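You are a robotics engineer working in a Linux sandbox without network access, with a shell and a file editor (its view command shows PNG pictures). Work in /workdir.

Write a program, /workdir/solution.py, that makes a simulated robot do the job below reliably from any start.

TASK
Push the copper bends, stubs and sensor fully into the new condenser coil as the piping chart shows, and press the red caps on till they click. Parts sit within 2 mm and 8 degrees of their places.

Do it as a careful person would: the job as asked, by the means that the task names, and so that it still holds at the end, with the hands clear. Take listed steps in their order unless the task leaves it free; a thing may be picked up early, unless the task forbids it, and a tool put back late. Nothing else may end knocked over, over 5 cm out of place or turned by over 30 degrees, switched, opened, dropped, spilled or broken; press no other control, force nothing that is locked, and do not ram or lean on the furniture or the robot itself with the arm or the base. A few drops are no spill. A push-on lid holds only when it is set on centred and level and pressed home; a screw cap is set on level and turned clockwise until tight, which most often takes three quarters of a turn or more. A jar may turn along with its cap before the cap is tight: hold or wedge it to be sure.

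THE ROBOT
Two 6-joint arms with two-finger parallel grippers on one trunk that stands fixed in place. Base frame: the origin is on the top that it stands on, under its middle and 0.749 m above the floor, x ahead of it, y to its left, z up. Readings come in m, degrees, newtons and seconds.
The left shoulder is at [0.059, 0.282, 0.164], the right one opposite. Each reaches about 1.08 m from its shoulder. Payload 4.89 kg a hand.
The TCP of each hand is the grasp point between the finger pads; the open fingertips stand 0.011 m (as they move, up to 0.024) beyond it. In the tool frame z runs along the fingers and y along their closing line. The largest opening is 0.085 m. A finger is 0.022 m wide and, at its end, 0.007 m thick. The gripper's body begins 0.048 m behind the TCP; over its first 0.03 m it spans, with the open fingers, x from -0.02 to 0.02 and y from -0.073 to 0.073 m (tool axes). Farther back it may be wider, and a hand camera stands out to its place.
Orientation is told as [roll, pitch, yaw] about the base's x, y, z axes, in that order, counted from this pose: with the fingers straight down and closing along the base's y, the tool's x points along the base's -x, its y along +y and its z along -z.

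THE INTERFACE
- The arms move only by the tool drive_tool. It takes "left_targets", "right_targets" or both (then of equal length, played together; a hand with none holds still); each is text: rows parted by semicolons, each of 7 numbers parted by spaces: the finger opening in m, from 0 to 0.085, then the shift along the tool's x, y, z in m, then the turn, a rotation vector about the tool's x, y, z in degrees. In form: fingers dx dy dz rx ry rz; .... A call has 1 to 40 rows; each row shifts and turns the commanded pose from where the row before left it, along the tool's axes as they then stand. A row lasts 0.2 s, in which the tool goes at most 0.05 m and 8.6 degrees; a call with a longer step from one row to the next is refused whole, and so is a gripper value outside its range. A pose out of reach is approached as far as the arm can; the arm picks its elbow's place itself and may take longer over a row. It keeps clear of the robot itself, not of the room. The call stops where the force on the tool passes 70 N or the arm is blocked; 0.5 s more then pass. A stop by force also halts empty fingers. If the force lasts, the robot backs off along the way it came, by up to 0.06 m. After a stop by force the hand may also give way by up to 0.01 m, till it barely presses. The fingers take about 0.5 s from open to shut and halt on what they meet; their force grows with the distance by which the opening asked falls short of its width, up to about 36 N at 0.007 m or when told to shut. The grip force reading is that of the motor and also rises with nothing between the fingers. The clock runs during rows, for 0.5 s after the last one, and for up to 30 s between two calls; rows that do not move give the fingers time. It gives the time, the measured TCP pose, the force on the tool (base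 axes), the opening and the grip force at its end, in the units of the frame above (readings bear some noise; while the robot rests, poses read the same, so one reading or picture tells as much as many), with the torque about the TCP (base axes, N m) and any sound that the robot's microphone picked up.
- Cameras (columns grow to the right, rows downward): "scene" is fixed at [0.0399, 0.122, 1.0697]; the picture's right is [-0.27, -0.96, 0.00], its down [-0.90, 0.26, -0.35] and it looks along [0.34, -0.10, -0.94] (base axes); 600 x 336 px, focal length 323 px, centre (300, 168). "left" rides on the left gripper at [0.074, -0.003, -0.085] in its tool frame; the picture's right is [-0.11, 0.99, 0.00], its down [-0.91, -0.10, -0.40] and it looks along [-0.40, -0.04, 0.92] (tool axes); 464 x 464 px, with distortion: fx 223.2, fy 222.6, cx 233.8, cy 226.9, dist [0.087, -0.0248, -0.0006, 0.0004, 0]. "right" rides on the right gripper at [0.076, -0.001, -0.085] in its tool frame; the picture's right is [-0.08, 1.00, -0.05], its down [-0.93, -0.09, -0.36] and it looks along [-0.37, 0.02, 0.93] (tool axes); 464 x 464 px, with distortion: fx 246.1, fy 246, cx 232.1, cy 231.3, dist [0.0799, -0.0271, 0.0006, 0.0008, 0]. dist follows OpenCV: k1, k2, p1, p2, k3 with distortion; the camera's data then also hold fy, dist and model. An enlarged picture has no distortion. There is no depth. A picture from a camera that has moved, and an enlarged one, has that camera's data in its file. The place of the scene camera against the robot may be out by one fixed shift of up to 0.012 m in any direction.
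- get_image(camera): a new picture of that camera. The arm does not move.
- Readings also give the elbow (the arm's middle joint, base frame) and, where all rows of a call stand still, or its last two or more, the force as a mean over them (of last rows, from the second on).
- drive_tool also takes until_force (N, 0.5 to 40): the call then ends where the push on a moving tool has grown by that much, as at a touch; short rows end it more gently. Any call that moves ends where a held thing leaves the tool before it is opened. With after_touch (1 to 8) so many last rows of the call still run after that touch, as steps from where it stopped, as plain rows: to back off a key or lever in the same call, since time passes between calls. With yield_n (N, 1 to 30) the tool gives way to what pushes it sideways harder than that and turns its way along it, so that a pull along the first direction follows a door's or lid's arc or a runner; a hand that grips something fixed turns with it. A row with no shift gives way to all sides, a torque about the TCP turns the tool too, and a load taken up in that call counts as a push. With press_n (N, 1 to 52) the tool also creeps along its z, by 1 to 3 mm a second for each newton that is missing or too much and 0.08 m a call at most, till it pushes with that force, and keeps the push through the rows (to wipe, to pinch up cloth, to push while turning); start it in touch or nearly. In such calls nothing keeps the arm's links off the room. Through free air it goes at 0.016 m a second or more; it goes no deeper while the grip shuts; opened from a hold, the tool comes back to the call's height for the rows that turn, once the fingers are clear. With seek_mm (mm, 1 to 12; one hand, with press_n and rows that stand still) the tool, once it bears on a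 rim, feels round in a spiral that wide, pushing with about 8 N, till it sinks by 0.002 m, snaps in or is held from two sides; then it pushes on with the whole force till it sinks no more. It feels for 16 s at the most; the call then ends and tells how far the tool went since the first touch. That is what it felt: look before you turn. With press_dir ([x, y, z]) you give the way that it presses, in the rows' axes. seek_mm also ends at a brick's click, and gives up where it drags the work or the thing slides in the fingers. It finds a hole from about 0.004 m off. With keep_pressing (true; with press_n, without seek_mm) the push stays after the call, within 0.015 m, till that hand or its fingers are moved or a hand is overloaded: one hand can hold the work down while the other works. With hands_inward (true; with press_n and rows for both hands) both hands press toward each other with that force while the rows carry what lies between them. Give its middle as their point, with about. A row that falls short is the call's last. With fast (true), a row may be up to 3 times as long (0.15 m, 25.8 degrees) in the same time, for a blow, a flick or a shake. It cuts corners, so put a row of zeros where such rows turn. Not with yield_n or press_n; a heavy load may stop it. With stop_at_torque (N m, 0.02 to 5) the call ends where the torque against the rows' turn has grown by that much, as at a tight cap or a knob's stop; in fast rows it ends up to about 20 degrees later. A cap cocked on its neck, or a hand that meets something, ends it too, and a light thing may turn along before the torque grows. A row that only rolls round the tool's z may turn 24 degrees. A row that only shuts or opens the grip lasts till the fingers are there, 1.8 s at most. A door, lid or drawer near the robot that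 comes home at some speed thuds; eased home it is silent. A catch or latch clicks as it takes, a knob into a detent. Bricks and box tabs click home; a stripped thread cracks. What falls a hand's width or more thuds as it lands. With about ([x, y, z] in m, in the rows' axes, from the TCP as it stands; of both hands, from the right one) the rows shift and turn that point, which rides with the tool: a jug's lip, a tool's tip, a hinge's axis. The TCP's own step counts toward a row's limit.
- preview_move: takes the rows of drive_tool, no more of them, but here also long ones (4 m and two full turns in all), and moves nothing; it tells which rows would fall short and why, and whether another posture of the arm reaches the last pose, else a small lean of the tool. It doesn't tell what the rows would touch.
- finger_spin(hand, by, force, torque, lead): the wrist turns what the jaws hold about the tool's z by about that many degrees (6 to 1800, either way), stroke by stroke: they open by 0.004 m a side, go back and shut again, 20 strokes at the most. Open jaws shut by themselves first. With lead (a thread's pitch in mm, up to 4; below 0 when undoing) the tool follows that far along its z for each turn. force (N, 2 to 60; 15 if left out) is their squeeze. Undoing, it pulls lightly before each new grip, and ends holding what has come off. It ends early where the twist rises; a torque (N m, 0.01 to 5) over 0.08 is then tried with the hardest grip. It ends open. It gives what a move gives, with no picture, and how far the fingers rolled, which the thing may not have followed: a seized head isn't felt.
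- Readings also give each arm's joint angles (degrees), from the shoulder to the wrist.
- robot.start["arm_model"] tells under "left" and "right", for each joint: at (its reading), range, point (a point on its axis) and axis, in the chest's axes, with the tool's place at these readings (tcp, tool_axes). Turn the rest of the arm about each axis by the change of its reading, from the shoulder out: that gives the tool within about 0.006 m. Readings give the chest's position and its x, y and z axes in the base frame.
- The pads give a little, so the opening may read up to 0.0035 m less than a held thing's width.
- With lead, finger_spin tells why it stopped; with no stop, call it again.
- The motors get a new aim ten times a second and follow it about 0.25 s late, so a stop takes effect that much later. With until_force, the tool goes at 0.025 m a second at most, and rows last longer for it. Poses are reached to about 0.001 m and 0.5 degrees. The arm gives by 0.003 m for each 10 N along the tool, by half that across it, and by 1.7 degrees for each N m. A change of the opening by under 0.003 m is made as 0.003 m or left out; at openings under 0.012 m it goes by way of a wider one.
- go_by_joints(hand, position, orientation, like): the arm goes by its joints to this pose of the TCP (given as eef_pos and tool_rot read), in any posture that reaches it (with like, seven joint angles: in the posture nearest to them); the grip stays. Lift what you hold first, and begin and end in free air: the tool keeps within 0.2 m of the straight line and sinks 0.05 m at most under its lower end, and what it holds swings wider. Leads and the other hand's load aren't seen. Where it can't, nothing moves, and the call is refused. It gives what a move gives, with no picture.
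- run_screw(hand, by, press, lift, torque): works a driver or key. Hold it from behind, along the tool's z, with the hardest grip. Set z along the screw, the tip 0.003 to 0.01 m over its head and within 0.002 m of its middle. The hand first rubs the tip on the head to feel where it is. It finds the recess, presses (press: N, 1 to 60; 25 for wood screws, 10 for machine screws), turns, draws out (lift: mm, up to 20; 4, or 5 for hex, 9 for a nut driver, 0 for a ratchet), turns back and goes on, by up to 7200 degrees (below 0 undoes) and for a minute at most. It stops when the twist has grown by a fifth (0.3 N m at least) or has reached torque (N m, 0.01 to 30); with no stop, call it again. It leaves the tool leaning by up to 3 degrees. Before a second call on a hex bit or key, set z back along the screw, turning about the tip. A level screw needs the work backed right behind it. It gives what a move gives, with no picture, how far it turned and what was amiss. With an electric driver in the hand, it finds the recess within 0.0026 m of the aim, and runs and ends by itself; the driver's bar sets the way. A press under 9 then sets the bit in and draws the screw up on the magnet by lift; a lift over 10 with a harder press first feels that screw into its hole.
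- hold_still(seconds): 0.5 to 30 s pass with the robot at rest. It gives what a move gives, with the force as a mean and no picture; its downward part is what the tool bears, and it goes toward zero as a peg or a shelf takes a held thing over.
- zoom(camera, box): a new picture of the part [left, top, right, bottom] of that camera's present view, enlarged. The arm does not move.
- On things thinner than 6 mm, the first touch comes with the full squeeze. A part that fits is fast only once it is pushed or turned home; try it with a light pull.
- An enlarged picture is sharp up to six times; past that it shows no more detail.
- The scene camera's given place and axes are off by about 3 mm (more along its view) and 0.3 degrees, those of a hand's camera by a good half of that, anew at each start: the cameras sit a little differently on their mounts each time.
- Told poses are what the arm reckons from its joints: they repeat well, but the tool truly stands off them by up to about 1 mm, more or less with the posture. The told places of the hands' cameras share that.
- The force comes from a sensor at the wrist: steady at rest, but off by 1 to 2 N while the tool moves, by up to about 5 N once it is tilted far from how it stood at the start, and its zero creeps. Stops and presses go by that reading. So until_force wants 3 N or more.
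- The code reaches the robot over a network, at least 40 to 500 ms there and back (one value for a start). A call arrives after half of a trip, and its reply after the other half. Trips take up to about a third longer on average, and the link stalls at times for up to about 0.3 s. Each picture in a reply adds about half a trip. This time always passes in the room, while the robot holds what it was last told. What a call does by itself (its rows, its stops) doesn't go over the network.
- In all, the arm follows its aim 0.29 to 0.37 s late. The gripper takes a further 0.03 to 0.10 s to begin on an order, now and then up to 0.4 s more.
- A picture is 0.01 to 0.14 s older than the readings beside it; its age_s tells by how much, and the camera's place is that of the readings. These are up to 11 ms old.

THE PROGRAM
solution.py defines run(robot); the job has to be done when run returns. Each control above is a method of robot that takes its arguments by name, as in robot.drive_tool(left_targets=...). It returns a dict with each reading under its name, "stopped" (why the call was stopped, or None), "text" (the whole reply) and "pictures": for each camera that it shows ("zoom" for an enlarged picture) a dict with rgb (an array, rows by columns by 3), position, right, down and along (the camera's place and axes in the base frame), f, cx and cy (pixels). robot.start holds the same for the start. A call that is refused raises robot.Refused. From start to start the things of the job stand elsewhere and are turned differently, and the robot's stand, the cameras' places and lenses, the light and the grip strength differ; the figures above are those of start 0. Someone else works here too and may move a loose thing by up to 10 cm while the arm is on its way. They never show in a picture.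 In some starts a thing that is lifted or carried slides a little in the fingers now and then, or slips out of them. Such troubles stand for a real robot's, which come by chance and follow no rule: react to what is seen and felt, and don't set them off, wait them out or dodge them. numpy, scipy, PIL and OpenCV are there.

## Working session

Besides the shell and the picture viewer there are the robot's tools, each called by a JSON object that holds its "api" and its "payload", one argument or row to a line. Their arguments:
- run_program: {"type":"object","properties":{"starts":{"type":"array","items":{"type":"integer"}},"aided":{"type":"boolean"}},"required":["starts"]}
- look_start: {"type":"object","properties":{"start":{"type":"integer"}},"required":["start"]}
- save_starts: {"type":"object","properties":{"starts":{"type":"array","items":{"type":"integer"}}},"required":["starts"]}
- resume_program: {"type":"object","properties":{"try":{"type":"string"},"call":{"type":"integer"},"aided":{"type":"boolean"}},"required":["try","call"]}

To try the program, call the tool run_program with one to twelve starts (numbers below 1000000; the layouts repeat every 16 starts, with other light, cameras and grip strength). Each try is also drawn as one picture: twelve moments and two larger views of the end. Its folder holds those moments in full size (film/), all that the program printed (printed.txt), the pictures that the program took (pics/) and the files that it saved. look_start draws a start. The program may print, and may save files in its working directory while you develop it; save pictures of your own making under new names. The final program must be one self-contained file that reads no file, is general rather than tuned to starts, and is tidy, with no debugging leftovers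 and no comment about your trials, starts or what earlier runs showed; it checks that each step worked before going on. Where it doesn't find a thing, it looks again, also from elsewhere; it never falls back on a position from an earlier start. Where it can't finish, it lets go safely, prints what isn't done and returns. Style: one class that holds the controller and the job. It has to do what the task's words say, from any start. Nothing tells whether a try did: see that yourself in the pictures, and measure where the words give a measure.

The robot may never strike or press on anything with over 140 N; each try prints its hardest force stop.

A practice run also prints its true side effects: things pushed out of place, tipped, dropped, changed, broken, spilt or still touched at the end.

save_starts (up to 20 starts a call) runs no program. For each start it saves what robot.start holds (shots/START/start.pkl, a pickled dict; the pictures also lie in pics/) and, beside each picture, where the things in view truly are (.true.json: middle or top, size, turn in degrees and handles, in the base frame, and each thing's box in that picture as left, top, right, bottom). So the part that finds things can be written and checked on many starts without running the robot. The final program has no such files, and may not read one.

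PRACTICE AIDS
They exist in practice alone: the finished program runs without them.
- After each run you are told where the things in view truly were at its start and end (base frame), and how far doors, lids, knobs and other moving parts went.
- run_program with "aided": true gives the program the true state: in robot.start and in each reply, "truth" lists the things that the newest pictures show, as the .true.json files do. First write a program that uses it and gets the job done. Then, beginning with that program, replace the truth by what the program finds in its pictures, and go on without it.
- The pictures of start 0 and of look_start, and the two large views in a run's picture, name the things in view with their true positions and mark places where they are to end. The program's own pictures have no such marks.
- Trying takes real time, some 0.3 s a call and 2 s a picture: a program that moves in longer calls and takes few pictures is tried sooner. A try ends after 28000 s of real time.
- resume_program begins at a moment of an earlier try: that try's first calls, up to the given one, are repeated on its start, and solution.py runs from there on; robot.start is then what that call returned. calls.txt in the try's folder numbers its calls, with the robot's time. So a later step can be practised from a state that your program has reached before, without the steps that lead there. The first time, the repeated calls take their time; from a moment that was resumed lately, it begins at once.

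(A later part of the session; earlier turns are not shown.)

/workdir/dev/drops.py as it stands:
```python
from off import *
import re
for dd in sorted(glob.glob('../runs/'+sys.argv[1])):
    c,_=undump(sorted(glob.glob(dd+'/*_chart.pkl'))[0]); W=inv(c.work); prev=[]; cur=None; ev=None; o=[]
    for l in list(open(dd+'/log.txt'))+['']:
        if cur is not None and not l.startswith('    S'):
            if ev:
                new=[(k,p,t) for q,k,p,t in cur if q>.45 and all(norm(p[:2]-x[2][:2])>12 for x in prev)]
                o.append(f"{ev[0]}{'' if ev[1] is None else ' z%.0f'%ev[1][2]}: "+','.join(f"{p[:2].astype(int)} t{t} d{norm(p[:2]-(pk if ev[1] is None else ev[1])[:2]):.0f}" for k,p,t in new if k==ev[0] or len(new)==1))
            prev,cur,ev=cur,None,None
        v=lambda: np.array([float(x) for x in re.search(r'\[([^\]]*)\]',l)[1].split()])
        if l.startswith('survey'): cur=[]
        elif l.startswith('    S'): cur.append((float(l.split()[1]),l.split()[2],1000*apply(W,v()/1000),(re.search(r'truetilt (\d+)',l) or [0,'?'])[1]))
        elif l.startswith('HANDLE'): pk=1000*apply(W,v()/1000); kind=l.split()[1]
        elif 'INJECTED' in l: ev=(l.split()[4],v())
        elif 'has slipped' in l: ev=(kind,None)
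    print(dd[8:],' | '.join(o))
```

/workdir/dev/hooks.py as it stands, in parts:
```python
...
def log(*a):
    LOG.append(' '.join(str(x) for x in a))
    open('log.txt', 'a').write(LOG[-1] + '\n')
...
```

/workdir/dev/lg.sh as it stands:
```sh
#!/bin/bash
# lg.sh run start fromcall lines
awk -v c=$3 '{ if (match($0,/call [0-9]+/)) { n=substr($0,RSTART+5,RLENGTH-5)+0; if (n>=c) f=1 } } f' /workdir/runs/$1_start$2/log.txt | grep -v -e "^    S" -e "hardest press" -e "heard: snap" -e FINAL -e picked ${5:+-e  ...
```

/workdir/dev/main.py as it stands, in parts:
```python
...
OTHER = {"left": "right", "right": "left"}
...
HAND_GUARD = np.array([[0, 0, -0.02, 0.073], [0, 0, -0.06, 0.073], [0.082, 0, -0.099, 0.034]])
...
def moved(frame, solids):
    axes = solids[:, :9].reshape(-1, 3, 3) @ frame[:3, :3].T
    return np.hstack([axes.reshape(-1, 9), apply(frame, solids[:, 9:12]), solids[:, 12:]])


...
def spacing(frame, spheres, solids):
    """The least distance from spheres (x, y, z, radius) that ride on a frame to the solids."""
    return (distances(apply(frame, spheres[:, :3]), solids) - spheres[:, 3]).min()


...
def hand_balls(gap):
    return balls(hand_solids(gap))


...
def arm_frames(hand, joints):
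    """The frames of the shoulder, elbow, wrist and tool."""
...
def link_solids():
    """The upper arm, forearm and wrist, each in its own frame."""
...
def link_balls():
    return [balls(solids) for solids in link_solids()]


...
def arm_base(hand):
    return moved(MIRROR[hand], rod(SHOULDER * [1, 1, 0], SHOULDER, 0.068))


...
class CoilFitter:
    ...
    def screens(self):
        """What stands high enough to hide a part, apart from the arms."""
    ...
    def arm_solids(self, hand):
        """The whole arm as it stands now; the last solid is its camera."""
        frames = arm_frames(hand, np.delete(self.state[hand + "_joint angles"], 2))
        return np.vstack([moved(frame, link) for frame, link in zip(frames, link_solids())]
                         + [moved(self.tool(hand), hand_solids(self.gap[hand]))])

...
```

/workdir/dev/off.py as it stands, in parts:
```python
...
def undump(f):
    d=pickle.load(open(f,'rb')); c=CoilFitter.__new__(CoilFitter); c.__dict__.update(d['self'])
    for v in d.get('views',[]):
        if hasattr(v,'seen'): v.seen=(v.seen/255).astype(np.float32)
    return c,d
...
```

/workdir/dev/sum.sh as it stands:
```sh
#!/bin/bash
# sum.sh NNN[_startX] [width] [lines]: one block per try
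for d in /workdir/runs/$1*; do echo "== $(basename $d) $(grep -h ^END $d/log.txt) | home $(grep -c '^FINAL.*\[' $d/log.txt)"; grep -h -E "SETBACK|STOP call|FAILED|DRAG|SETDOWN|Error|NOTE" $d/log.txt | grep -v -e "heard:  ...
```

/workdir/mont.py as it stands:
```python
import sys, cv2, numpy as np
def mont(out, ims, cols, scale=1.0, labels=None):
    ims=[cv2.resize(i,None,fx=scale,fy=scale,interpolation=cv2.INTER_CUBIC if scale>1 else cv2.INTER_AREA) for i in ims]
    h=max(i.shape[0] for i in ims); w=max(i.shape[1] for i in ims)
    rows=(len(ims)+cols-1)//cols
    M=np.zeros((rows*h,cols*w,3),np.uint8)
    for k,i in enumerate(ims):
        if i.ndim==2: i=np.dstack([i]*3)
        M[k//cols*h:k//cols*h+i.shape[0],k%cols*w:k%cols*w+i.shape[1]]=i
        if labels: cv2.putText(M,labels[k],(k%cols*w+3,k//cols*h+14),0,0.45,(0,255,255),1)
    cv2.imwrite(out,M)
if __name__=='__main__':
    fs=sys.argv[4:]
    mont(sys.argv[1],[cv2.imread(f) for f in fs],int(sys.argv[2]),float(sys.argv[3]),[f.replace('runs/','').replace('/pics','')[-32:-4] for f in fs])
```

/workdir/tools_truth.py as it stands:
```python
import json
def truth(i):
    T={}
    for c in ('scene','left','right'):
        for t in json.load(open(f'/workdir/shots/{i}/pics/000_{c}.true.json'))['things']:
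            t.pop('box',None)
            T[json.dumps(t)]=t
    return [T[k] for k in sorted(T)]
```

```bash
cd /workdir/dev && cp main.py main_v5.py; ./sum.sh 016 105 60 | grep -v -e "looked like" -e INJECTED -e "left the tool" -e SETDOWN; python3 drops.py '016_start2[49]'; awk '/home 17/{n++; next} /^[0-9]/{print}' /tmp/sim1.txt; grep -c "home 17" /tmp/sim1.txt
```

```text
== 016_start19 END 17 calls 1128 pics 310 t 2329.0 real 2575 cpu 366 | home 16
 STOP call 252 stopped in row 4 (right hand): the force on the tool passed its limit at 70 N (the reading
 DRAG left tooltilt 0 [-40. 0. 0.] call 316
 NOTE call 422 [the left tool went since the first touch: [-0.0019, 0.0025, -0.0101]]
 DRAG right tooltilt 0 [ 28.3 -28.3 0. ] call 506
the right hand was held up call 559 [press_home, press_home, travel, go]
 NOTE call 664 [the left tool went since the first touch: [0.0022, 0.0001, -0.0084]]
 DRAG left tooltilt 0 [ -0. -40. 0.] call 683
 NOTE call 784 ["left hand out of reach, approached as far as the arm can: row 4 (row 4: the arm would me
the left hand was held up call 785 [examine, travel, go]
the collared stub is gone on a closer look call 841 [examine]
 DRAG right tooltilt 16 [-10.4 38.6 0. ] call 992
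== 016_start21 END 17 calls 979 pics 254 t 2228.6 real 2364 cpu 284 | home 17
 DRAG right tooltilt 0 [-40. 0. 0.] call 252
 NOTE call 389 ["right hand out of reach, approached as far as the arm can: row 13 (row 13: the arm would
the right hand was held up call 390 [examine, travel, go]
the necked stub has slipped call 434 [pick, pick, go, follow, <genexpr>, drive, check_grip]
 DRAG left tooltilt 0 [-28.3 28.3 0. ] call 533
the left hand was held up call 535 [drag, travel, go]
 DRAG right tooltilt 0 [-40. 0. 0.] call 543
 STOP call 562 stopped in row 1 (right hand): the force on the tool passed its limit at 70 N (the reading
the fingers missed the necked stub call 563 [pick, pick]
 NOTE call 593 ["right hand out of reach, approached as far as the arm can: row 8 (row 8: the arm would m
the right hand was held up call 594 [examine, travel, go]
 NOTE call 595 ["right hand out of reach, approached as far as the arm can: row 1 (row 1: the arm would m
the right hand was held up call 597 [examine, travel, go]
the necked stub is gone on a closer look call 651 [examine]
 DRAG left tooltilt 0 [-20. 34.6 0. ] call 933
== 016_start24 END 14 calls 1119 pics 359 t 2391.1 real 2761 cpu 557 | home 14
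 NOTE call 217 [the right tool went since the first touch: [-0.0007, -0.0006, -0.0068]]
 DRAG right tooltilt 9 [-34.6 20. 0. ] call 234
the right hand was held up call 237 [drag, go]
the left hand was held up call 307 [pick, pick, go]
the left hand was held up call 317 [pick, pick, go]
 NOTE call 421 ["left hand out of reach, approached as far as the arm can: row 3 (row 3: the arm would me
the left hand was held up call 422 [examine, travel, go]
 NOTE call 424 ["left hand out of reach, approached as far as the arm can: row 3 (row 3: the arm would me
the left hand was held up call 425 [examine, travel, go]
the collared stub has slipped call 623 [insert, insert, travel, go, follow, <genexpr>, drive, check_grip]
 DRAG left tooltilt 9 [40. 0. 0.] call 711
the left hand was held up call 812 [pick, pick, go]
the left hand was held up call 825 [pick, pick, go]
the left hand was held up call 835 [pick, pick, go]
the right hand was held up call 847 [pick, pick, go]
 NOTE call 949 ["left hand out of reach, approached as far as the arm can: row 6 (row 6: the arm would me
the left hand was held up call 950 [examine, travel, go]
== 016_start25 END 17 calls 876 pics 215 t 1836.4 real 1868 cpu 170 | home 17
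 DRAG left tooltilt 0 [34.6 20. 0. ] call 531
 DRAG left tooltilt 0 [ 10.4 -38.6 0. ] call 618
 DRAG left tooltilt 2 [40. 0. 0.] call 769
== 016_start28 END 17 calls 1017 pics 269 t 2064.9 real 2355 cpu 304 | home 17
 DRAG left tooltilt 0 [-34.6 20. 0. ] call 315
the short bend has slipped call 343 [put_aside, set_down, set_down, travel, go, follow, <genexpr>, drive,
the tall bend has slipped call 484 [insert, insert, travel, go, follow, <genexpr>, drive, check_grip]
 DRAG left tooltilt 0 [ 10.4 -38.6 0. ] call 515
 NOTE call 570 [the right tool went since the first touch: [-0.0014, 0.0014, -0.009]]
 DRAG left tooltilt 0 [-40. 0. 0.] call 715
 DRAG left tooltilt 38 [40. 0. 0.] call 758
 DRAG left tooltilt 0 [ -0. -40. 0.] call 934
the cap is gone on a closer look call 956 [examine]
== 016_start29  | home 0
 DRAG left tooltilt 0 [-40. 0. 0.] call 260
the fingers missed the short bend call 280 [pick, pick]
 DRAG left tooltilt 54 [-34.6 -20. 0. ] call 313
the short bend cannot be reached where it is call 333 [drag, plan_drag, plan_drag]
the right hand has no clear way call 342 [pick, pick, travel]
 STOP call 368 stopped in row 5 (left hand): the force on the tool passed its limit at 70 N (the readings
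the short bend cannot be reached where it is call 375 [drag, plan_drag, plan_drag]
the right hand has no clear way call 384 [pick, pick, travel]
the right hand has no clear way call 393 [pick, pick, travel]
 DRAG left tooltilt 57 [-34.6 -20. 0. ] call 399
the short bend cannot be reached where it is call 413 [drag, plan_drag, plan_drag]
 DRAG right tooltilt 0 [ -0. -40. 0.] call 705
 NOTE call 726 ["left hand out of reach, approached as far as the arm can: row 20 (row 20: the arm would 
the left hand was held up call 727 [examine, travel, go]
 NOTE call 728 ["left hand out of reach, approached as far as the arm can: row 1 (row 1: the arm would me
the left hand was held up call 744 [measure_held, measure_held, travel, go]
the right hand has no clear way call 857 [pick, pick, travel]
the short bend cannot be reached where it is call 864 [drag, plan_drag, plan_drag]
the right hand has no clear way call 872 [pick, pick, travel]
the short bend cannot be reached where it is call 880 [drag, plan_drag, plan_drag]
the right hand has no clear way call 887 [pick, pick, travel]
the right hand was held up call 889 [examine, travel, park, go]
 if s.nset > MAXSET or s.state[t] > MAXT: raise KeyError(abort)
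KeyError: abort
016_start24 short z224: [295 294] t90 d277 | tall z150: [ 64 278] t0 d1 | necked z165: [105  -1] t0 d1 | collared: [  69 -178] t86 d22 | cap z182: [119  11] t0 d1 | cap z89: [128 130] t0 d119
016_start29 short z237: [361 404] t90 d177 | collared z253: [ 220 -428] t86 d29 | sensor z112: 
25: home 16 y -0.22 t 1124 cpu 114 drops 1 downs 2
37: home 16 y -0.28 t 1574 cpu 214 drops 4 downs 6
46: home 16 y -0.15 t 1261 cpu 75 drops 4 downs 2
50: home 16 y -0.00 t 1078 cpu 36 drops 2 downs 1
35
```

```bash
cd /workdir/dev && grep -h MISSING ../runs/016_start19/log.txt; ./lg.sh 016 19 240 7; ./lg.sh 016 19 545 6; echo; ./lg.sh 016 21 533 11;  echo; ./lg.sh 016 29 360 6; grep -h "out of reach" ../runs/01[56]*/log.txt | sed 's/.*(row [0-9]*: //' | cut -c1-130 | sort | uniq -c; grep -A3 -E "^(25|37|46|50):" /tmp/sim1.txt | cut -c1-170
```

```text
FINAL cap back 2 MISSING
 insert front 6-back 5 tooltilt 0 room 14.6 call 241
 feel [0.5 0.1 0.4] [-0.5, 0.0, 1.2]
 STOP call 252 stopped in row 4 (right hand): the force on the tool passed its limit at 70 N (the readings are from after the stop); the commanded pos
 press short right from [-0.1 0.2 -0.4] to [-1.4 -1.1 -0.7] [-0.4, -0.2, 2.2] 
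HANDLE short [429.2 -23.7 12. ] call 253 t 436.9 cpu 46
 fit 21 2 q 0.82 short at [428.7 -22.8 11.2] tilt 0.6 ERR [-0.3 0.2 -0.8] truetilt 0 dyaw -0.5
 pick right w 12.2 cost 0.8 tooltilt 15 room 4.7 q [ 36. 26. 103. 117. 97. -31.] call 258
 insert front 5-back 3 tooltilt 31 room 4.6 call 552
 feel [ 0.4 -0.3 0.6] [0.8, -0.5, 1.1]
 STOP call 559 stopped in row 3 (right hand): the held thing left the tool; the commanded pose is now the measured one
SETBACK the right hand was held up call 559 t 1109.3 ['press_home', 'press_home', 'travel', 'go']
 press tall right from [-0. 0. 0.1] to [-0.3 -0.2 -0.3] [-4.7, -1.6, 52.0] 
HANDLE collared [ 237.1 -298.6 22.9] call 567 t 1122.3 cpu 176

 DRAG left tooltilt 0 [-28.3 28.3 0. ] call 533
 STOP call 535 stopped in row 3 (left hand): the held thing left the tool; the commanded pose is now the measured one
SETBACK the left hand was held up call 535 t 1144.1 ['drag', 'travel', 'go']
HANDLE necked [ 220. -185. 6.1] call 536 t 1147.1 cpu 131
 fit 48 2 q 0.94 necked at [ 219.8 -184.7 6.4] tilt 89.4 ERR [-0.2 0.3 0.4] truetilt 90
 fit 49 3 q 0.94 necked at [ 219.7 -184.7 6.1] tilt 89.8 ERR [-0.3 0.3 0.1] truetilt 90
 DRAG right tooltilt 0 [-40. 0. 0.] call 543
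 feel [-0.2 -0.4 5.8] [0.8, 0.3, 0.8]
HANDLE necked [ 191.7 -184.7 6.1] call 551 t 1193.0 cpu 136
 fit 50 2 q 0.94 necked at [ 209.8 -186.2 5.7] tilt 89.7 ERR [-0.2 0.8 -0.3] truetilt 90
 fit 51 3 q 0.94 necked at [ 209.7 -186.3 5.4] tilt 90.0 ERR [-0.3 0.7 -0.6] truetilt 90

 STOP call 368 stopped in row 5 (left hand): the force on the tool passed its limit at 70 N (the readings are from after the stop); the commanded pose
 press short left from [-0.2 -0.1 0.2] to [-0.6 0.9 -0.2] [0.2, -0.1, 3.0] 
HANDLE short [674.1 368. -2.9] call 369 t 770.0 cpu 124
 fit 37 2 q 0.94 short at [675.6 367.3 -2.6] tilt 92.2 ERR [ 1.6 -0.7 -0.6] truetilt 90 dyaw -0.3
 fit 38 3 q 0.94 short at [675.6 367.4 -2.6] tilt 92.4 ERR [ 1.6 -0.6 -0.6] truetilt 90 dyaw -0.3
SETBACK the short bend cannot be reached where it is call 375 t 783.5 ['drag', 'plan_drag', 'plan_drag']
      1 the arm would meet the robot's body; short by 0.005 m and 1.0 degrees)"]
      1 the arm would meet the robot's body; short by 0.005 m and 5.0 degrees)"]
      1 the arm would meet the robot's body; short by 0.005 m and 8.0 degrees)"]
      1 the arm would meet the robot's body; short by 0.006 m and 0.0 degrees)"]
      1 the arm would meet the robot's body; short by 0.006 m and 2.0 degrees)"]
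      1 the arm would meet the robot's body; short by 0.007 m and 3.0 degrees)"]
      1 the arm would meet the robot's body; short by 0.009 m and 0.0 degrees)"]
      1 the arm would meet the robot's body; short by 0.018 m and 0.0 degrees)"]
      1 the arm would meet the robot's body; short by 0.02 m and 8.0 degrees)"]
      1 the arm would meet the robot's body; short by 0.033 m and 5.0 degrees)"]
25: home 16 y -0.22 t 1124 cpu 114 drops 1 downs 2
       grips 582 with room 0 best -9.9 near []
     the short bend cannot be reached where it is ['drag', 'floored', 'drag', 'plan_drag', 'plan_drag'] [292. 259.  18.] z[ 0. -0.  1.] base[605.  12.]
     the short bend has slipped ['measure_held', 'travel', 'travel', 'go', 'follow', '<genexpr>', 'drive', 'check_grip'] [109. 114.  18.] z[0. 0. 1.] base[ 411. -118.]
--
37: home 16 y -0.28 t 1574 cpu 214 drops 4 downs 6
     the short bend has slipped ['measure_held', 'travel', 'travel', 'go', 'follow', '<genexpr>', 'drive', 'check_grip'] [144. 114.  19.] z[0. 0. 1.] base[ 489. -163.]
     the short bend has slipped ['measure_held', 'travel', 'travel', 'go', 'follow', '<genexpr>', 'drive', 'check_grip'] [-122. -230.   18.] z[ 0. -0.  1.] base[ 219. -50
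     slow short 20s
--
46: home 16 y -0.15 t 1261 cpu 75 drops 4 downs 2
     the short bend has slipped ['measure_held', 'travel', 'travel', 'go', 'follow', '<genexpr>', 'drive', 'check_grip'] [174. 372.  19.] z[0. 0. 1.] base[572. 207.]
     the short bend has slipped ['measure_held', 'travel', 'travel', 'go', 'follow', '<genexpr>', 'drive', 'check_grip'] [132. 136.  19.] z[-0. -0.  1.] base[507. -23.]
     slow short 16s
--
50: home 16 y -0.00 t 1078 cpu 36 drops 2 downs 1
     the short bend has slipped ['measure_held', 'travel', 'travel', 'go', 'follow', '<genexpr>', 'drive', 'check_grip'] [ 224. -268.   18.] z[-0. -0.  1.] base[ 584. -26
     the right hand has no room there ['examine', 'vantage', 'easiest'] [ 215. -165.    6.] z[ 0.2 -1.   0. ] base[ 572. -159.]
     the left hand has no room there ['examine', 'vantage', 'easiest'] [ 215. -165.    6.] z[ 0.2 -1.   0. ] base[ 572. -159.]
```

```bash
cd /workdir/dev && cat > w2.py <<'EOF'
from off import *
import re
for dd in sorted(glob.glob('../runs/'+sys.argv[1])):
    calls=[(int(re.search(r'call (\d+)',l)[1]),'left' if 'left hand' in l else 'right') for l in open(dd+'/log.txt') if 'out of reach' in l]
    for f in sorted(glob.glob(dd+'/*_setback.pkl')):
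        c,d=undump(f)
        for n,h in calls:
            if 0<=d['call']-n<=2:
                q=np.delete(c.state[h+'_joint angles'],2); sh,el,wr,tl=arm_frames(h,q); up=moved(sh,link_solids()[0]); fa=moved(el,link_solids()[1]); hb=hand_balls(c.gap[h]); oth=c.arm_solids(OTHER[h]); tr=c.screens()[:3]
                def allb(S): return [round(1000*x) for x in (spacing(tl,HAND_GUARD,S),spacing(tl,hb,S),spacing(wr,link_balls()[2],S))]
                print(f[8:19],n,h[0],np.round(q),'gap',c.gap[h],'upper',allb(up),'base',allb(arm_base(h)),'fore',allb(fa)[:2],'trunk',allb(tr),round(1000*spacing(el,link_balls()[1],tr)),round(1000*spacing(sh,link_balls()[0],tr)),'other',min(allb(oth)),round(1000*spacing(sh,link_balls()[0],oth)))
EOF
python3 w2.py '01[456]_*'
```

```text
015_start21 775 r [ -5. -53. 146.  92.  75. -95.] gap 0.085 upper [13, 15, 95] base [94, 101, 124] fore [126, 63] trunk [199, 225, 256] 325 161 other 58 185
016_start19 784 l [ -57.  -47.  146.   93.   76. -116.] gap 0.085 upper [15, 18, 94] base [98, 99, 123] fore [141, 63] trunk [396, 407, 392] 85 30 other 467 223
016_start21 389 r [-41. -53. 144.  95.  81. -71.] gap 0.085 upper [37, 46, 107] base [90, 97, 141] fore [101, 64] trunk [373, 377, 333] 154 -9 other 220 175
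016_start21 593 r [-44. -52. 149. 110.  88. -22.] gap 0.085 upper [35, 42, 72] base [72, 79, 103] fore [95, 66] trunk [398, 405, 338] 136 -17 other 526 251
016_start21 595 r [ 50.   7. 126. 144.  80. -38.] gap 0.085 upper [302, 298, 183] base [314, 321, 253] fore [100, 64] trunk [85, 88, 143] 264 198 other 117 413
016_start24 421 l [-39. -58. 148. 101.  79. -47.] gap 0.085 upper [29, 36, 78] base [63, 70, 107] fore [101, 64] trunk [358, 362, 304] 167 0 other 508 199
016_start24 424 l [-39. -56. 143.  93.  84. -32.] gap 0.085 upper [32, 52, 110] base [78, 85, 145] fore [96, 65] trunk [367, 381, 318] 164 -3 other 521 202
016_start24 949 l [-40. -54. 135.  90.  96.  13.] gap 0.085 upper [72, 102, 151] base [97, 123, 199] fore [110, 65] trunk [393, 400, 327] 156 -9 other 419 229
016_start29 726 l [-47. -52. 147. 106. 100.  47.] gap 0 upper [51, 58, 83] base [75, 92, 114] fore [102, 64] trunk [406, 413, 348] 118 -22 other 553 310
```

```bash
cd /workdir/dev && wc -l main.py && sed -n 1,420p main.py
```

```text
1730 main.py
"""Fits the bends, stubs, sensor and caps into the condenser coil as its piping chart shows.

The coil's tube ends locate the work and calibrate the hand cameras. Each part is found by its
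outline, gripped where the arm has room, measured in the fingers by the other hand's camera, led
into its place by touch, and pressed home with the shut fingertips.

Poses are 4 x 4 matrices, lengths are in metres and angles in degrees. The coil's frame lies on the
bench under its middle, x towards the back row. A part's frame lies at its foot, z up.
"""
import heapq
import itertools
import math
from functools import lru_cache
from types import SimpleNamespace

import cv2
import numpy as np
from numpy.linalg import inv, norm
from scipy.optimize import least_squares, minimize
from scipy.spatial import cKDTree
from scipy.spatial.transform import Rotation

SIDE = {"left": 1.0, "right": -1.0}
OTHER = {"left": "right", "right": "left"}
DOWN = np.diag([-1.0, 1.0, -1.0, 1.0])
MIRROR = {"left": np.diag([1.0, -1.0, 1.0, 1.0]), "right": np.eye(4)}

# The right arm; the left one is its mirror image.
SHOULDER = np.array([0.06, -0.42, 0.164])
UPPER_ARM, FOREARM, WRIST_SIDE, WRIST, TOOL = 0.425, 0.392, 0.134, 0.1, 0.242
JOINT_RANGE = np.array([[-130, -75, 18, -58, 20, -169], [130, 105, 160, 266, 160, 169]])
PARKED_JOINTS = (-22, 102, 80, 90, -82)
WIDE, JAW_SPARE = 0.085, 0.008
ARM_YIELD = 0.0003  # metres for each newton
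SHOULDER_RIM = np.array([[0.058 * math.cos(turn), y, 0.058 * math.sin(turn), 0.012]
                         for y in (0.17, 0.195) for turn in np.radians(range(0, 360, 15))])
# The robot refuses to come closer to itself than this.
ELBOW_LIMIT, ARMS_APART = 158, 0.036
HAND_GUARD = np.array([[0, 0, -0.02, 0.073], [0, 0, -0.06, 0.073], [0.082, 0, -0.099, 0.034]])

# The work at nominal size; the measured pitch of the coil scales it.
PITCH, TUBE, RIM_RADIUS, RIM_HEIGHT = 0.031, 0.006, 0.0082, 0.095
HOLES = np.array([[(row - 0.5) * PITCH * 0.75 ** 0.5, (5.75 - row / 2 - i) * PITCH, RIM_HEIGHT]
                  for row in (0, 1) for i in range(12)])
WELL = np.array([-0.042, 0.0, 0.092])
HEIGHT = {"short": 0.0365, "tall": 0.0525, "necked": 0.044, "collared": 0.05, "sensor": 0.0415,
          "cap": 0.017}
DEPTH = {"short": 0.009, "tall": 0.009, "necked": 0.009, "collared": 0.009, "sensor": 0.02,
         "cap": 0.012}
SPAN = {"short": PITCH, "tall": PITCH * 3 ** 0.5}
PROFILE_MM = {
    "necked": [(0, 5.2), (1, 6), (25, 6), (30, 3.15), (44, 3.15)],
    "collared": [(0, 5.2), (1, 6), (35.5, 6), (36, 8.2), (37, 8.2), (38, 6), (50, 6)],
    "sensor": [(0, 2.3), (1, 2.85), (21, 2.85), (21.1, 5.7), (38.5, 5.7), (41.5, 3.8)],
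    "cap": [(0, 9), (16, 9), (17, 8.2)],
}
# Where a part can be pinched: the point between the pads, the turns that take y to the closing
# line, the width there and a cost.
FACES, ENDS = [(0, 0, 0), (0, 0, 180)], [(90, 0, 0), (-90, 0, 0)]
LEGS, ALL_ROUND = [(0, 0, 90), (0, 0, 270)], [(0, 0, turn) for turn in range(0, 360, 15)]
PINCHES = {
    "short": [((0, 0, 0.0305), FACES, 0.012, 0), ((0, 0, 0.0155), LEGS, 0.043, 2),
              ((0, 0, 0.006), LEGS, 0.043, 3),
              *(((x, 0, z), LEGS, 0.012, 4) for x in (-0.0155, 0.0155) for z in (0.005, 0.012))],
    "tall": [((0, 0, 0.0475), FACES, 0.012, 0), ((0, 0, 0.029), LEGS, 0.0657, 2),
             ((0, 0, 0.0465), ENDS, 0.012, 4),
             *(((x, 0, z), LEGS, 0.012, 4) for x in (-0.0268, 0.0268) for z in (0.007, 0.019, 0.031))],
    "necked": [((0, 0, 0.039), ALL_ROUND, 0.0063, 0), ((0, 0, 0.021), ALL_ROUND, 0.012, 2),
               ((0, 0, 0.007), ALL_ROUND, 0.012, 3), ((0, 0, 0.022), ENDS, 0.044, 3)],
    "collared": [((0, 0, 0.046), ALL_ROUND, 0.012, 0), ((0, 0, 0.021), ALL_ROUND, 0.012, 2),
                 ((0, 0, 0.007), ALL_ROUND, 0.012, 3), ((0, 0, 0.025), ENDS, 0.05, 3)],
    "sensor": [((0, 0, 0.034), ALL_ROUND, 0.0114, 0), ((0, 0, 0.027), ALL_ROUND, 0.0114, 2),
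               ((0, 0, 0.006), ALL_ROUND, 0.0057, 3), ((0, 0, 0.0207), ENDS, 0.0415, 4)],
    "cap": [((0, 0, 0.0115), ALL_ROUND, 0.018, 0), ((0, 0, 0.005), ALL_ROUND, 0.018, 2),
            ((0, 0, 0.0085), ENDS, 0.017, 3)],
}
# Where that point lies on the pads: beside their middle, behind their edge, and a cost.
ON_PAD = [(0, 0.007, 0), (0, 0.0045, 0.4), (-0.006, 0.007, 0.7), (0.006, 0.007, 0.7),
          (-0.0075, 0.003, 1.2), (0.0075, 0.003, 1.2)]
NAME = {"short": "short bend", "tall": "tall bend", "necked": "necked stub",
        "collared": "collared stub", "sensor": "sensor", "cap": "cap"}
# What is left over of the parts that go into the coil gets a second turn before the caps.
STAGES = (("short",), ("tall",), ("necked", "collared"), ("sensor",)) * 2 + (("cap",),)

# Boxes (low and high corner) to keep out of: the coil, and the bench's fixed equipment round it.
COIL_TOP = [((-0.0335, -0.1975, 0.077), (0.0335, 0.1975, 0.081)),
            ((-0.022, -0.187, 0.08), (0.022, 0.187, RIM_HEIGHT)),
            ((-0.052, -0.012, 0.069), (-0.033, 0.012, 0.073)),
            ((-0.048, -0.006, 0.07), (-0.036, 0.006, 0.092))]
FITTED_PARTS = [((-0.022, -0.187, RIM_HEIGHT), (0.022, 0.187, 0.141))]
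COIL_FOOT = [((-0.032, -0.19, 0), (0.032, 0.19, 0.078)),
             ((-0.05, -0.203, 0), (0.05, 0.203, 0.008)),
             ((-0.039, 0.127, 0), (0.039, 0.169, 0.048)),
             ((-0.039, -0.169, 0), (0.039, -0.127, 0.048))]
RACK = [((-0.101, -0.064, 0), (0.101, 0.064, 0.016))]
HOLDER = [((-0.007, -0.007, 0), (0.007, 0.007, 0.02)),
          ((-0.016, -0.01, 0), (0.016, 0.01, 0.004)),
          ((-0.01, -0.016, 0), (0.01, 0.016, 0.004))]
TALL_FIXTURES = [((0.38, -2, 0), (0.6, 2, 2)),
                 ((0.108, 0.445, 0), (0.172, 1.5, 0.066)),
                 ((0.24, 0.41, 0), (0.305, 0.475, 0.245)),
                 ((0.2, 0.455, 0), (0.345, 0.6, 0.285)),
                 ((0.15, 0.5, 0), (0.22, 0.57, 0.265)),
                 ((0.17, 0.665, 0), (0.4, 1.5, 0.275))]

LEAST_ROOM = 0.001
PRESS_FORCES = (51, 56, 61)
SEATED_WITHIN = 0.0012


def pose(shift=(0, 0, 0), turn=(0, 0, 0)):
    """A pose from a shift and a rotation vector."""
    frame = np.eye(4)
    frame[:3, :3] = cv2.Rodrigues(np.radians(np.asarray(turn, float)))[0]
    frame[:3, 3] = shift
    return frame


def turn_of(frame):
    return Rotation.from_matrix(frame[:3, :3]).as_rotvec(degrees=True)


def raised(frame, height):
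    return pose((0, 0, height)) @ frame


def downward(position, yaw=0.0, pitch=0.0):
    """A tool pose with the fingers down, pitched about their closing line."""
    return pose(position, (0, 0, yaw)) @ pose(turn=(0, pitch, 0)) @ DOWN


def apply(frame, points):
    return np.asarray(points) @ frame[:3, :3].T + frame[:3, 3]


def unit(vectors):
    return vectors / np.maximum(norm(vectors, axis=-1, keepdims=True), 1e-12)


def grid(*axes):
    return np.stack(np.meshgrid(*axes, indexing="ij"), -1).squeeze()


def boxes(corners, radius=0.0):
    """Solids, one a row: three axes, middle, half sizes and the radius of a skin round the box."""
    low, high = np.array(corners, float).transpose(1, 0, 2)
    return np.c_[np.tile(np.eye(3).ravel(), (len(low), 1)), (low + high) / 2, abs(high - low) / 2,
                 np.full(len(low), radius)]


def rod(start, end, radius, half_width=0.0):
    """A round-ended solid between two points, which may be widened along x."""
    start, end = np.asarray(start, float), np.asarray(end, float)
    z = unit(end - start)
    y = unit(np.array([0, z[2], -z[1]])) if abs(z[0]) < 0.9999 else np.array([0.0, 1.0, 0.0])
    x = [y[1] * z[2] - y[2] * z[1], y[2] * z[0], -y[1] * z[0]]
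    sizes = [half_width, 0, norm(end - start) / 2, radius]
    return np.concatenate([x, y, z, (start + end) / 2, sizes])[None]


def moved(frame, solids):
    axes = solids[:, :9].reshape(-1, 3, 3) @ frame[:3, :3].T
    return np.hstack([axes.reshape(-1, 9), apply(frame, solids[:, 9:12]), solids[:, 12:]])


def padded(solids, margin):
    return np.c_[solids[:, :15], solids[:, 15] + margin]


def distances(points, solids):
    """How far each point is from the nearest solid; below zero inside it."""
    axes = solids[:, :9].reshape(-1, 3, 3).transpose(1, 0, 2)
    local = axes @ points.T - (axes * solids[:, 9:12]).sum(2)[..., None]
    beyond = abs(local) - solids[:, 12:15].T[..., None]
    outside = np.sqrt((np.maximum(beyond, 0) ** 2).sum(0)) + np.minimum(beyond.max(0), 0)
    return (outside - solids[:, 15:]).min(0)


def spacing(frame, spheres, solids):
    """The least distance from spheres (x, y, z, radius) that ride on a frame to the solids."""
    return (distances(apply(frame, spheres[:, :3]), solids) - spheres[:, 3]).min()


def crossed(eye, rays, solids):
    """Which rays from the eye meet one of the solids."""
    hit = np.zeros(rays.shape[:-1], bool)
    for solid in solids:
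        axes, half = solid[:9].reshape(3, 3), solid[12:15] + solid[15]
        slope = 1 / (axes @ rays.reshape(-1, 3).T + 1e-12)
        middle, spread = (axes @ (solid[9:12] - eye))[:, None] * slope, half[:, None] * abs(slope)
        enter, leave = (middle - spread).max(0), (middle + spread).min(0)
        hit |= ((enter < leave) & (enter > 0)).reshape(hit.shape)
    return hit


def balls(solids):
    """Spheres that stand for the solids in tests of clearance."""
    found = []
    for solid in solids:
        step = max(1.3 * solid[15], 0.007)
        ticks = [np.linspace(-half, half, math.ceil(2 * half / step) + 1) for half in solid[12:15]]
        points = grid(*ticks).reshape(-1, 3) @ solid[:9].reshape(3, 3) + solid[9:12]
        found.append(np.c_[points, np.full(len(points), solid[15])])
    return np.vstack(found)


def fingertip(gap):
    """How far the fingertips stand beyond the TCP at this opening."""
    return math.sqrt(0.057 ** 2 - (gap / 2 - 0.0057) ** 2) - 0.0328


def finger_solids(gap):
    tip, y = fingertip(gap), gap / 2
    one = boxes([((-0.011, y, tip - 0.037), (0.011, y + 0.007, tip)),
                 ((-0.0075, y + 0.007, tip - 0.04), (0.0075, y + 0.0135, tip - 0.0065))])
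    return np.vstack([one, moved(MIRROR["left"], one)])


@lru_cache(None)
def hand_solids(gap):
    """The gripper in the tool frame; the last solid is its camera."""
    tip, y = fingertip(gap), gap / 2
    knuckle = (0, 0.057 + 0.14 * gap, -0.063 - 0.3 * gap)
    links = np.vstack([rod((0, y + 0.007, tip - 0.044), (0, 0.013, -0.078), 0.007, 0.0125),
                       rod((0, y + 0.025, tip - 0.049), knuckle, 0.008, 0.008)])
    return np.vstack([finger_solids(gap), links, moved(MIRROR["left"], links),
                      boxes([((-0.003, -0.026, -0.1), (0.003, 0.026, -0.066))], 0.018),
                      rod((0, 0, -0.125), (0, 0, -0.265), 0.046),
                      boxes([((-0.047, -0.008, -0.115), (-0.04, 0.008, -0.092))], 0.016),
                      rod((0.05, 0, -0.115), (0.082, 0, -0.099), 0.027)])


@lru_cache(None)
def hand_balls(gap):
    return balls(hand_solids(gap))


def joints_for(hand, tool):
    """The joint angles that give this tool pose with the elbow up, or None."""
    tool = MIRROR[hand] @ tool @ MIRROR[hand]
    x, y, z = tool[:3, 3] - TOOL * tool[:3, 2] - SHOULDER
    if math.hypot(x, y) < WRIST_SIDE + 0.025:
        return None
    pan = math.atan2(y, x) - math.asin(WRIST_SIDE / math.hypot(x, y))
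    local = pose(turn=(0, 0, -math.degrees(pan))) @ tool @ DOWN
    dip = math.atan2(local[0, 2], local[2, 2])
    out = math.sqrt(x * x + y * y - WRIST_SIDE ** 2) - WRIST * math.cos(dip)
    up = z + WRIST * math.sin(dip)
    cosine = (out * out + up * up - UPPER_ARM ** 2 - FOREARM ** 2) / (2 * UPPER_ARM * FOREARM)
    if max(abs(cosine), abs(local[1, 2])) >= 1:
        return None
    elbow = math.acos(cosine)
    lift = math.atan2(out, up) - math.atan2(FOREARM * math.sin(elbow), UPPER_ARM + FOREARM * cosine)
    joints = np.degrees([pan, lift, elbow, lift + elbow - dip, math.acos(-local[1, 2]),
                         -math.atan2(local[1, 0], local[1, 1])])
    return joints if ((joints > JOINT_RANGE[0]) & (joints < JOINT_RANGE[1])).all() else None


def arm_frames(hand, joints):
    """The frames of the shoulder, elbow, wrist and tool."""
    pan, lift, bend, dip, roll, spin = joints
    shoulder = MIRROR[hand] @ pose(SHOULDER, (0, 0, pan)) @ pose(turn=(0, lift, 0))
    elbow = shoulder @ pose((0, 0, UPPER_ARM), (0, bend, 0))
    wrist = elbow @ pose((0, WRIST_SIDE, FOREARM), (0, -dip, 0))
    tool = wrist @ pose((WRIST, 0, 0), (90 - roll, 0, 0)) @ DOWN @ pose((0, 0, TOOL), (0, 0, spin))
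    return shoulder, elbow, wrist, tool @ MIRROR[hand]


@lru_cache(None)
def link_solids():
    """The upper arm, forearm and wrist, each in its own frame."""
    return (np.vstack([rod((0, 0, 0), (0, 0.16, 0), 0.066),
                       rod((0, 0.138, 0), (0, 0.138, UPPER_ARM), 0.06),
                       rod((0, 0, UPPER_ARM), (0, 0.16, UPPER_ARM), 0.066)]),
            rod((0, 0.007, 0), (0, 0.007, FOREARM), 0.05),
            np.vstack([rod((0, -0.155, 0), (0, 0, 0), 0.05),
                       rod((-0.025, 0, 0), (WRIST, 0, 0), 0.05)]))


@lru_cache(None)
def link_balls():
    return [balls(solids) for solids in link_solids()]


def pan_limit(hand, solids):
    """How far outwards an arm can swing before its shoulder's housing meets the solids."""
    for pan in range(-20, JOINT_RANGE[0, 0], -1):
        if spacing(arm_frames(hand, (pan, 0, 0, 0, 0, 0))[0], SHOULDER_RIM, solids) < 0:
            break
    return pan


@lru_cache(None)
def parking(hand, limit):
    """The resting place of an arm with this pan limit, and the room that its upper arm takes there."""
    shoulder, _, _, tool = arm_frames(hand, (max(-52, limit + 3), *PARKED_JOINTS))
    return SimpleNamespace(tool=tool, solids=padded(moved(shoulder, link_solids()[0]), ARMS_APART))


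@lru_cache(None)
def arm_base(hand):
    return moved(MIRROR[hand], rod(SHOULDER * [1, 1, 0], SHOULDER, 0.068))


@lru_cache(None)
def shape(kind, scale):
    """A part as a run of rings, as points all over its skin, and as solids."""
    if kind in SPAN:
        arc, half, radius = np.linspace(0, np.pi / 2, 7), SPAN[kind] / 2, PITCH / 2
        leg = HEIGHT[kind] - TUBE - radius
        x = np.r_[-half, -half, radius - half - radius * np.cos(arc)]
        z, lean = np.r_[0, 0.001, leg + radius * np.sin(arc)], np.r_[0, 0, arc]
        x, z, lean = np.r_[x, -x[::-1]], np.r_[z, z[::-1]], np.r_[lean, np.pi - lean[::-1]]
        radii = np.where(z > 0, TUBE, 0.0052)
        knots = np.c_[x, 0 * x, np.maximum(z, TUBE)][[0, 3, 6, 11, 14, 17]] * scale
        solids = np.vstack([rod(a, b, TUBE + 0.001) for a, b in zip(knots, knots[1:])])
    else:
        z, radii = np.array(PROFILE_MM[kind]).T / 1000
        x = lean = 0 * z
        core = radii.max() - 0.005
        solids = boxes([((-core, -core, 0.005), (core, core, z[-1] * scale - 0.005))], 0.005)
    around = np.linspace(0, 2 * np.pi, 24, endpoint=False)[:, None]
    across = np.c_[np.cos(lean), 0 * lean, -np.sin(lean)][:, None]
    spokes = np.cos(around) * across + np.sin(around) * [0, 1, 0]
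    rings = (np.c_[x, 0 * x, z][:, None] + radii[:, None, None] * spokes) * scale
    skin = [np.linspace(a, b, int(norm(a - b, axis=1).max() / 0.0008) + 2)
            for a, b in zip(rings, rings[1:])]
    pieces = {"sensor": {"copper": rings[:3], "blue": rings[3:]},
              "cap": {"red": rings}}.get(kind, {"copper": rings})
    return SimpleNamespace(rings=rings, pieces=pieces, skin=np.vstack(skin).reshape(-1, 3), solids=solids,
                           spins=[pose(turn=turn) for turn in (FACES if kind in SPAN else ALL_ROUND)],
                           middle=np.array([0, 0, HEIGHT[kind] * scale / 2]))


@lru_cache(None)
def holds(kind, scale):
    """The ways to hold a part: cost, the tool's pose and the pinched point in its frame, and width."""
    found, skin = [], shape(kind, scale).skin
    for point, turns, width, cost in PINCHES[kind]:
        point, width = np.multiply(point, scale), width * scale
        jaws = np.vstack([finger_solids(width + spare) for spare in (0.001, JAW_SPARE)])
        for pitch, (aside, depth, extra) in itertools.product(range(-165, 181, 15), ON_PAD):
            jaw = downward((0, 0, 0), 0, pitch) @ pose((aside, 0, depth - fingertip(width)))
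            for turn in turns:
                tool = pose(point, turn) @ jaw
                if kind in SPAN or turn == turns[0]:
                    fits = distances(apply(inv(tool), skin), jaws).min() > 0
                if fits:
                    lean = math.acos(np.clip(-tool[2, 2], -1, 1))
                    found.append((cost + extra + 3 * lean, tool, point, width))
    return found


def alike(grip, other):
    return grip.hand == other.hand and norm((grip.tool - other.tool) * [1, 1, 1, 30]) < 0.45


def signature(kind, frame):
    """A pose in round numbers, without the turns that leave this kind of part as it is."""
    across = np.outer(frame[:3, 0], frame[:3, 0]) * (kind in SPAN)
    return tuple(np.c_[frame[:3, 2:], across].round(3).flat)


def varied(guesses):
    """The first five (kind, pose) that differ, with two at most of one kind and lean."""
    chosen = []
    for kind, frame in guesses:
        rivals = [other[:3, 2] for its_kind, other in chosen
                  if its_kind == kind and abs(other[2, 2] - frame[2, 2]) < 0.4]
        if len(chosen) < 5 and len(rivals) < 2 and all(axis @ frame[:3, 2] < 0.95 for axis in rivals):
            chosen.append((kind, frame))
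    return chosen


def project(view, points, camera=None):
    """The pixels at which a view shows these points."""
    camera = view.camera if camera is None else camera
    local = (points - camera[:3, 3]) @ camera[:3, :3]
    flat = local[..., :2] / np.maximum(local[..., 2:], 1e-3)
    r2 = np.minimum((flat * flat).sum(-1, keepdims=True), 2.5)
    return flat * (1 + view.dist[0] * r2 + view.dist[1] * r2 * r2) * view.focal + view.centre


def rays_of(view, pixels):
    flat = bent = (pixels - view.centre) / view.focal
    for _ in range(4):
        r2 = np.minimum((flat * flat).sum(-1, keepdims=True), 2.5)
        flat = bent / (1 + view.dist[0] * r2 + view.dist[1] * r2 * r2)
    return flat @ view.camera[:3, :2].T + view.camera[:3, 2]


def pixels_per_metre(view, point):
    return view.focal[0] / max((point - view.camera[:3, 3]) @ view.camera[:3, 2], 0.05)


def sample(image, pixels):
    """The image's values at these pixels; zero outside it."""
    where = pixels.reshape(len(pixels), -1, 2).astype(np.float32)
    values = cv2.remap(image, where, None, cv2.INTER_LINEAR)
    return values.reshape(pixels.shape[:-1] + image.shape[2:])


def blurred(image, sigma):
    return cv2.GaussianBlur(image.astype(np.float32), (0, 0), sigma)


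def ramp(values, low, high):
    return np.clip((values - low) / (high - low), 0, 1).astype(np.float32)


def disc(radius):
    return cv2.getStructuringElement(cv2.MORPH_ELLIPSE, (2 * round(radius) + 1,) * 2)


def shown(view, solids):
    """The mask of where the solids lie in a view."""
    height, width = view.rgb.shape[:2]
    pixels = grid(np.arange(1.5, height, 4), np.arange(1.5, width, 4))[..., ::-1]
    hit = crossed(view.camera[:3, 3], rays_of(view, pixels), solids)
    return cv2.resize(hit.astype(np.float32), (width, height))
```

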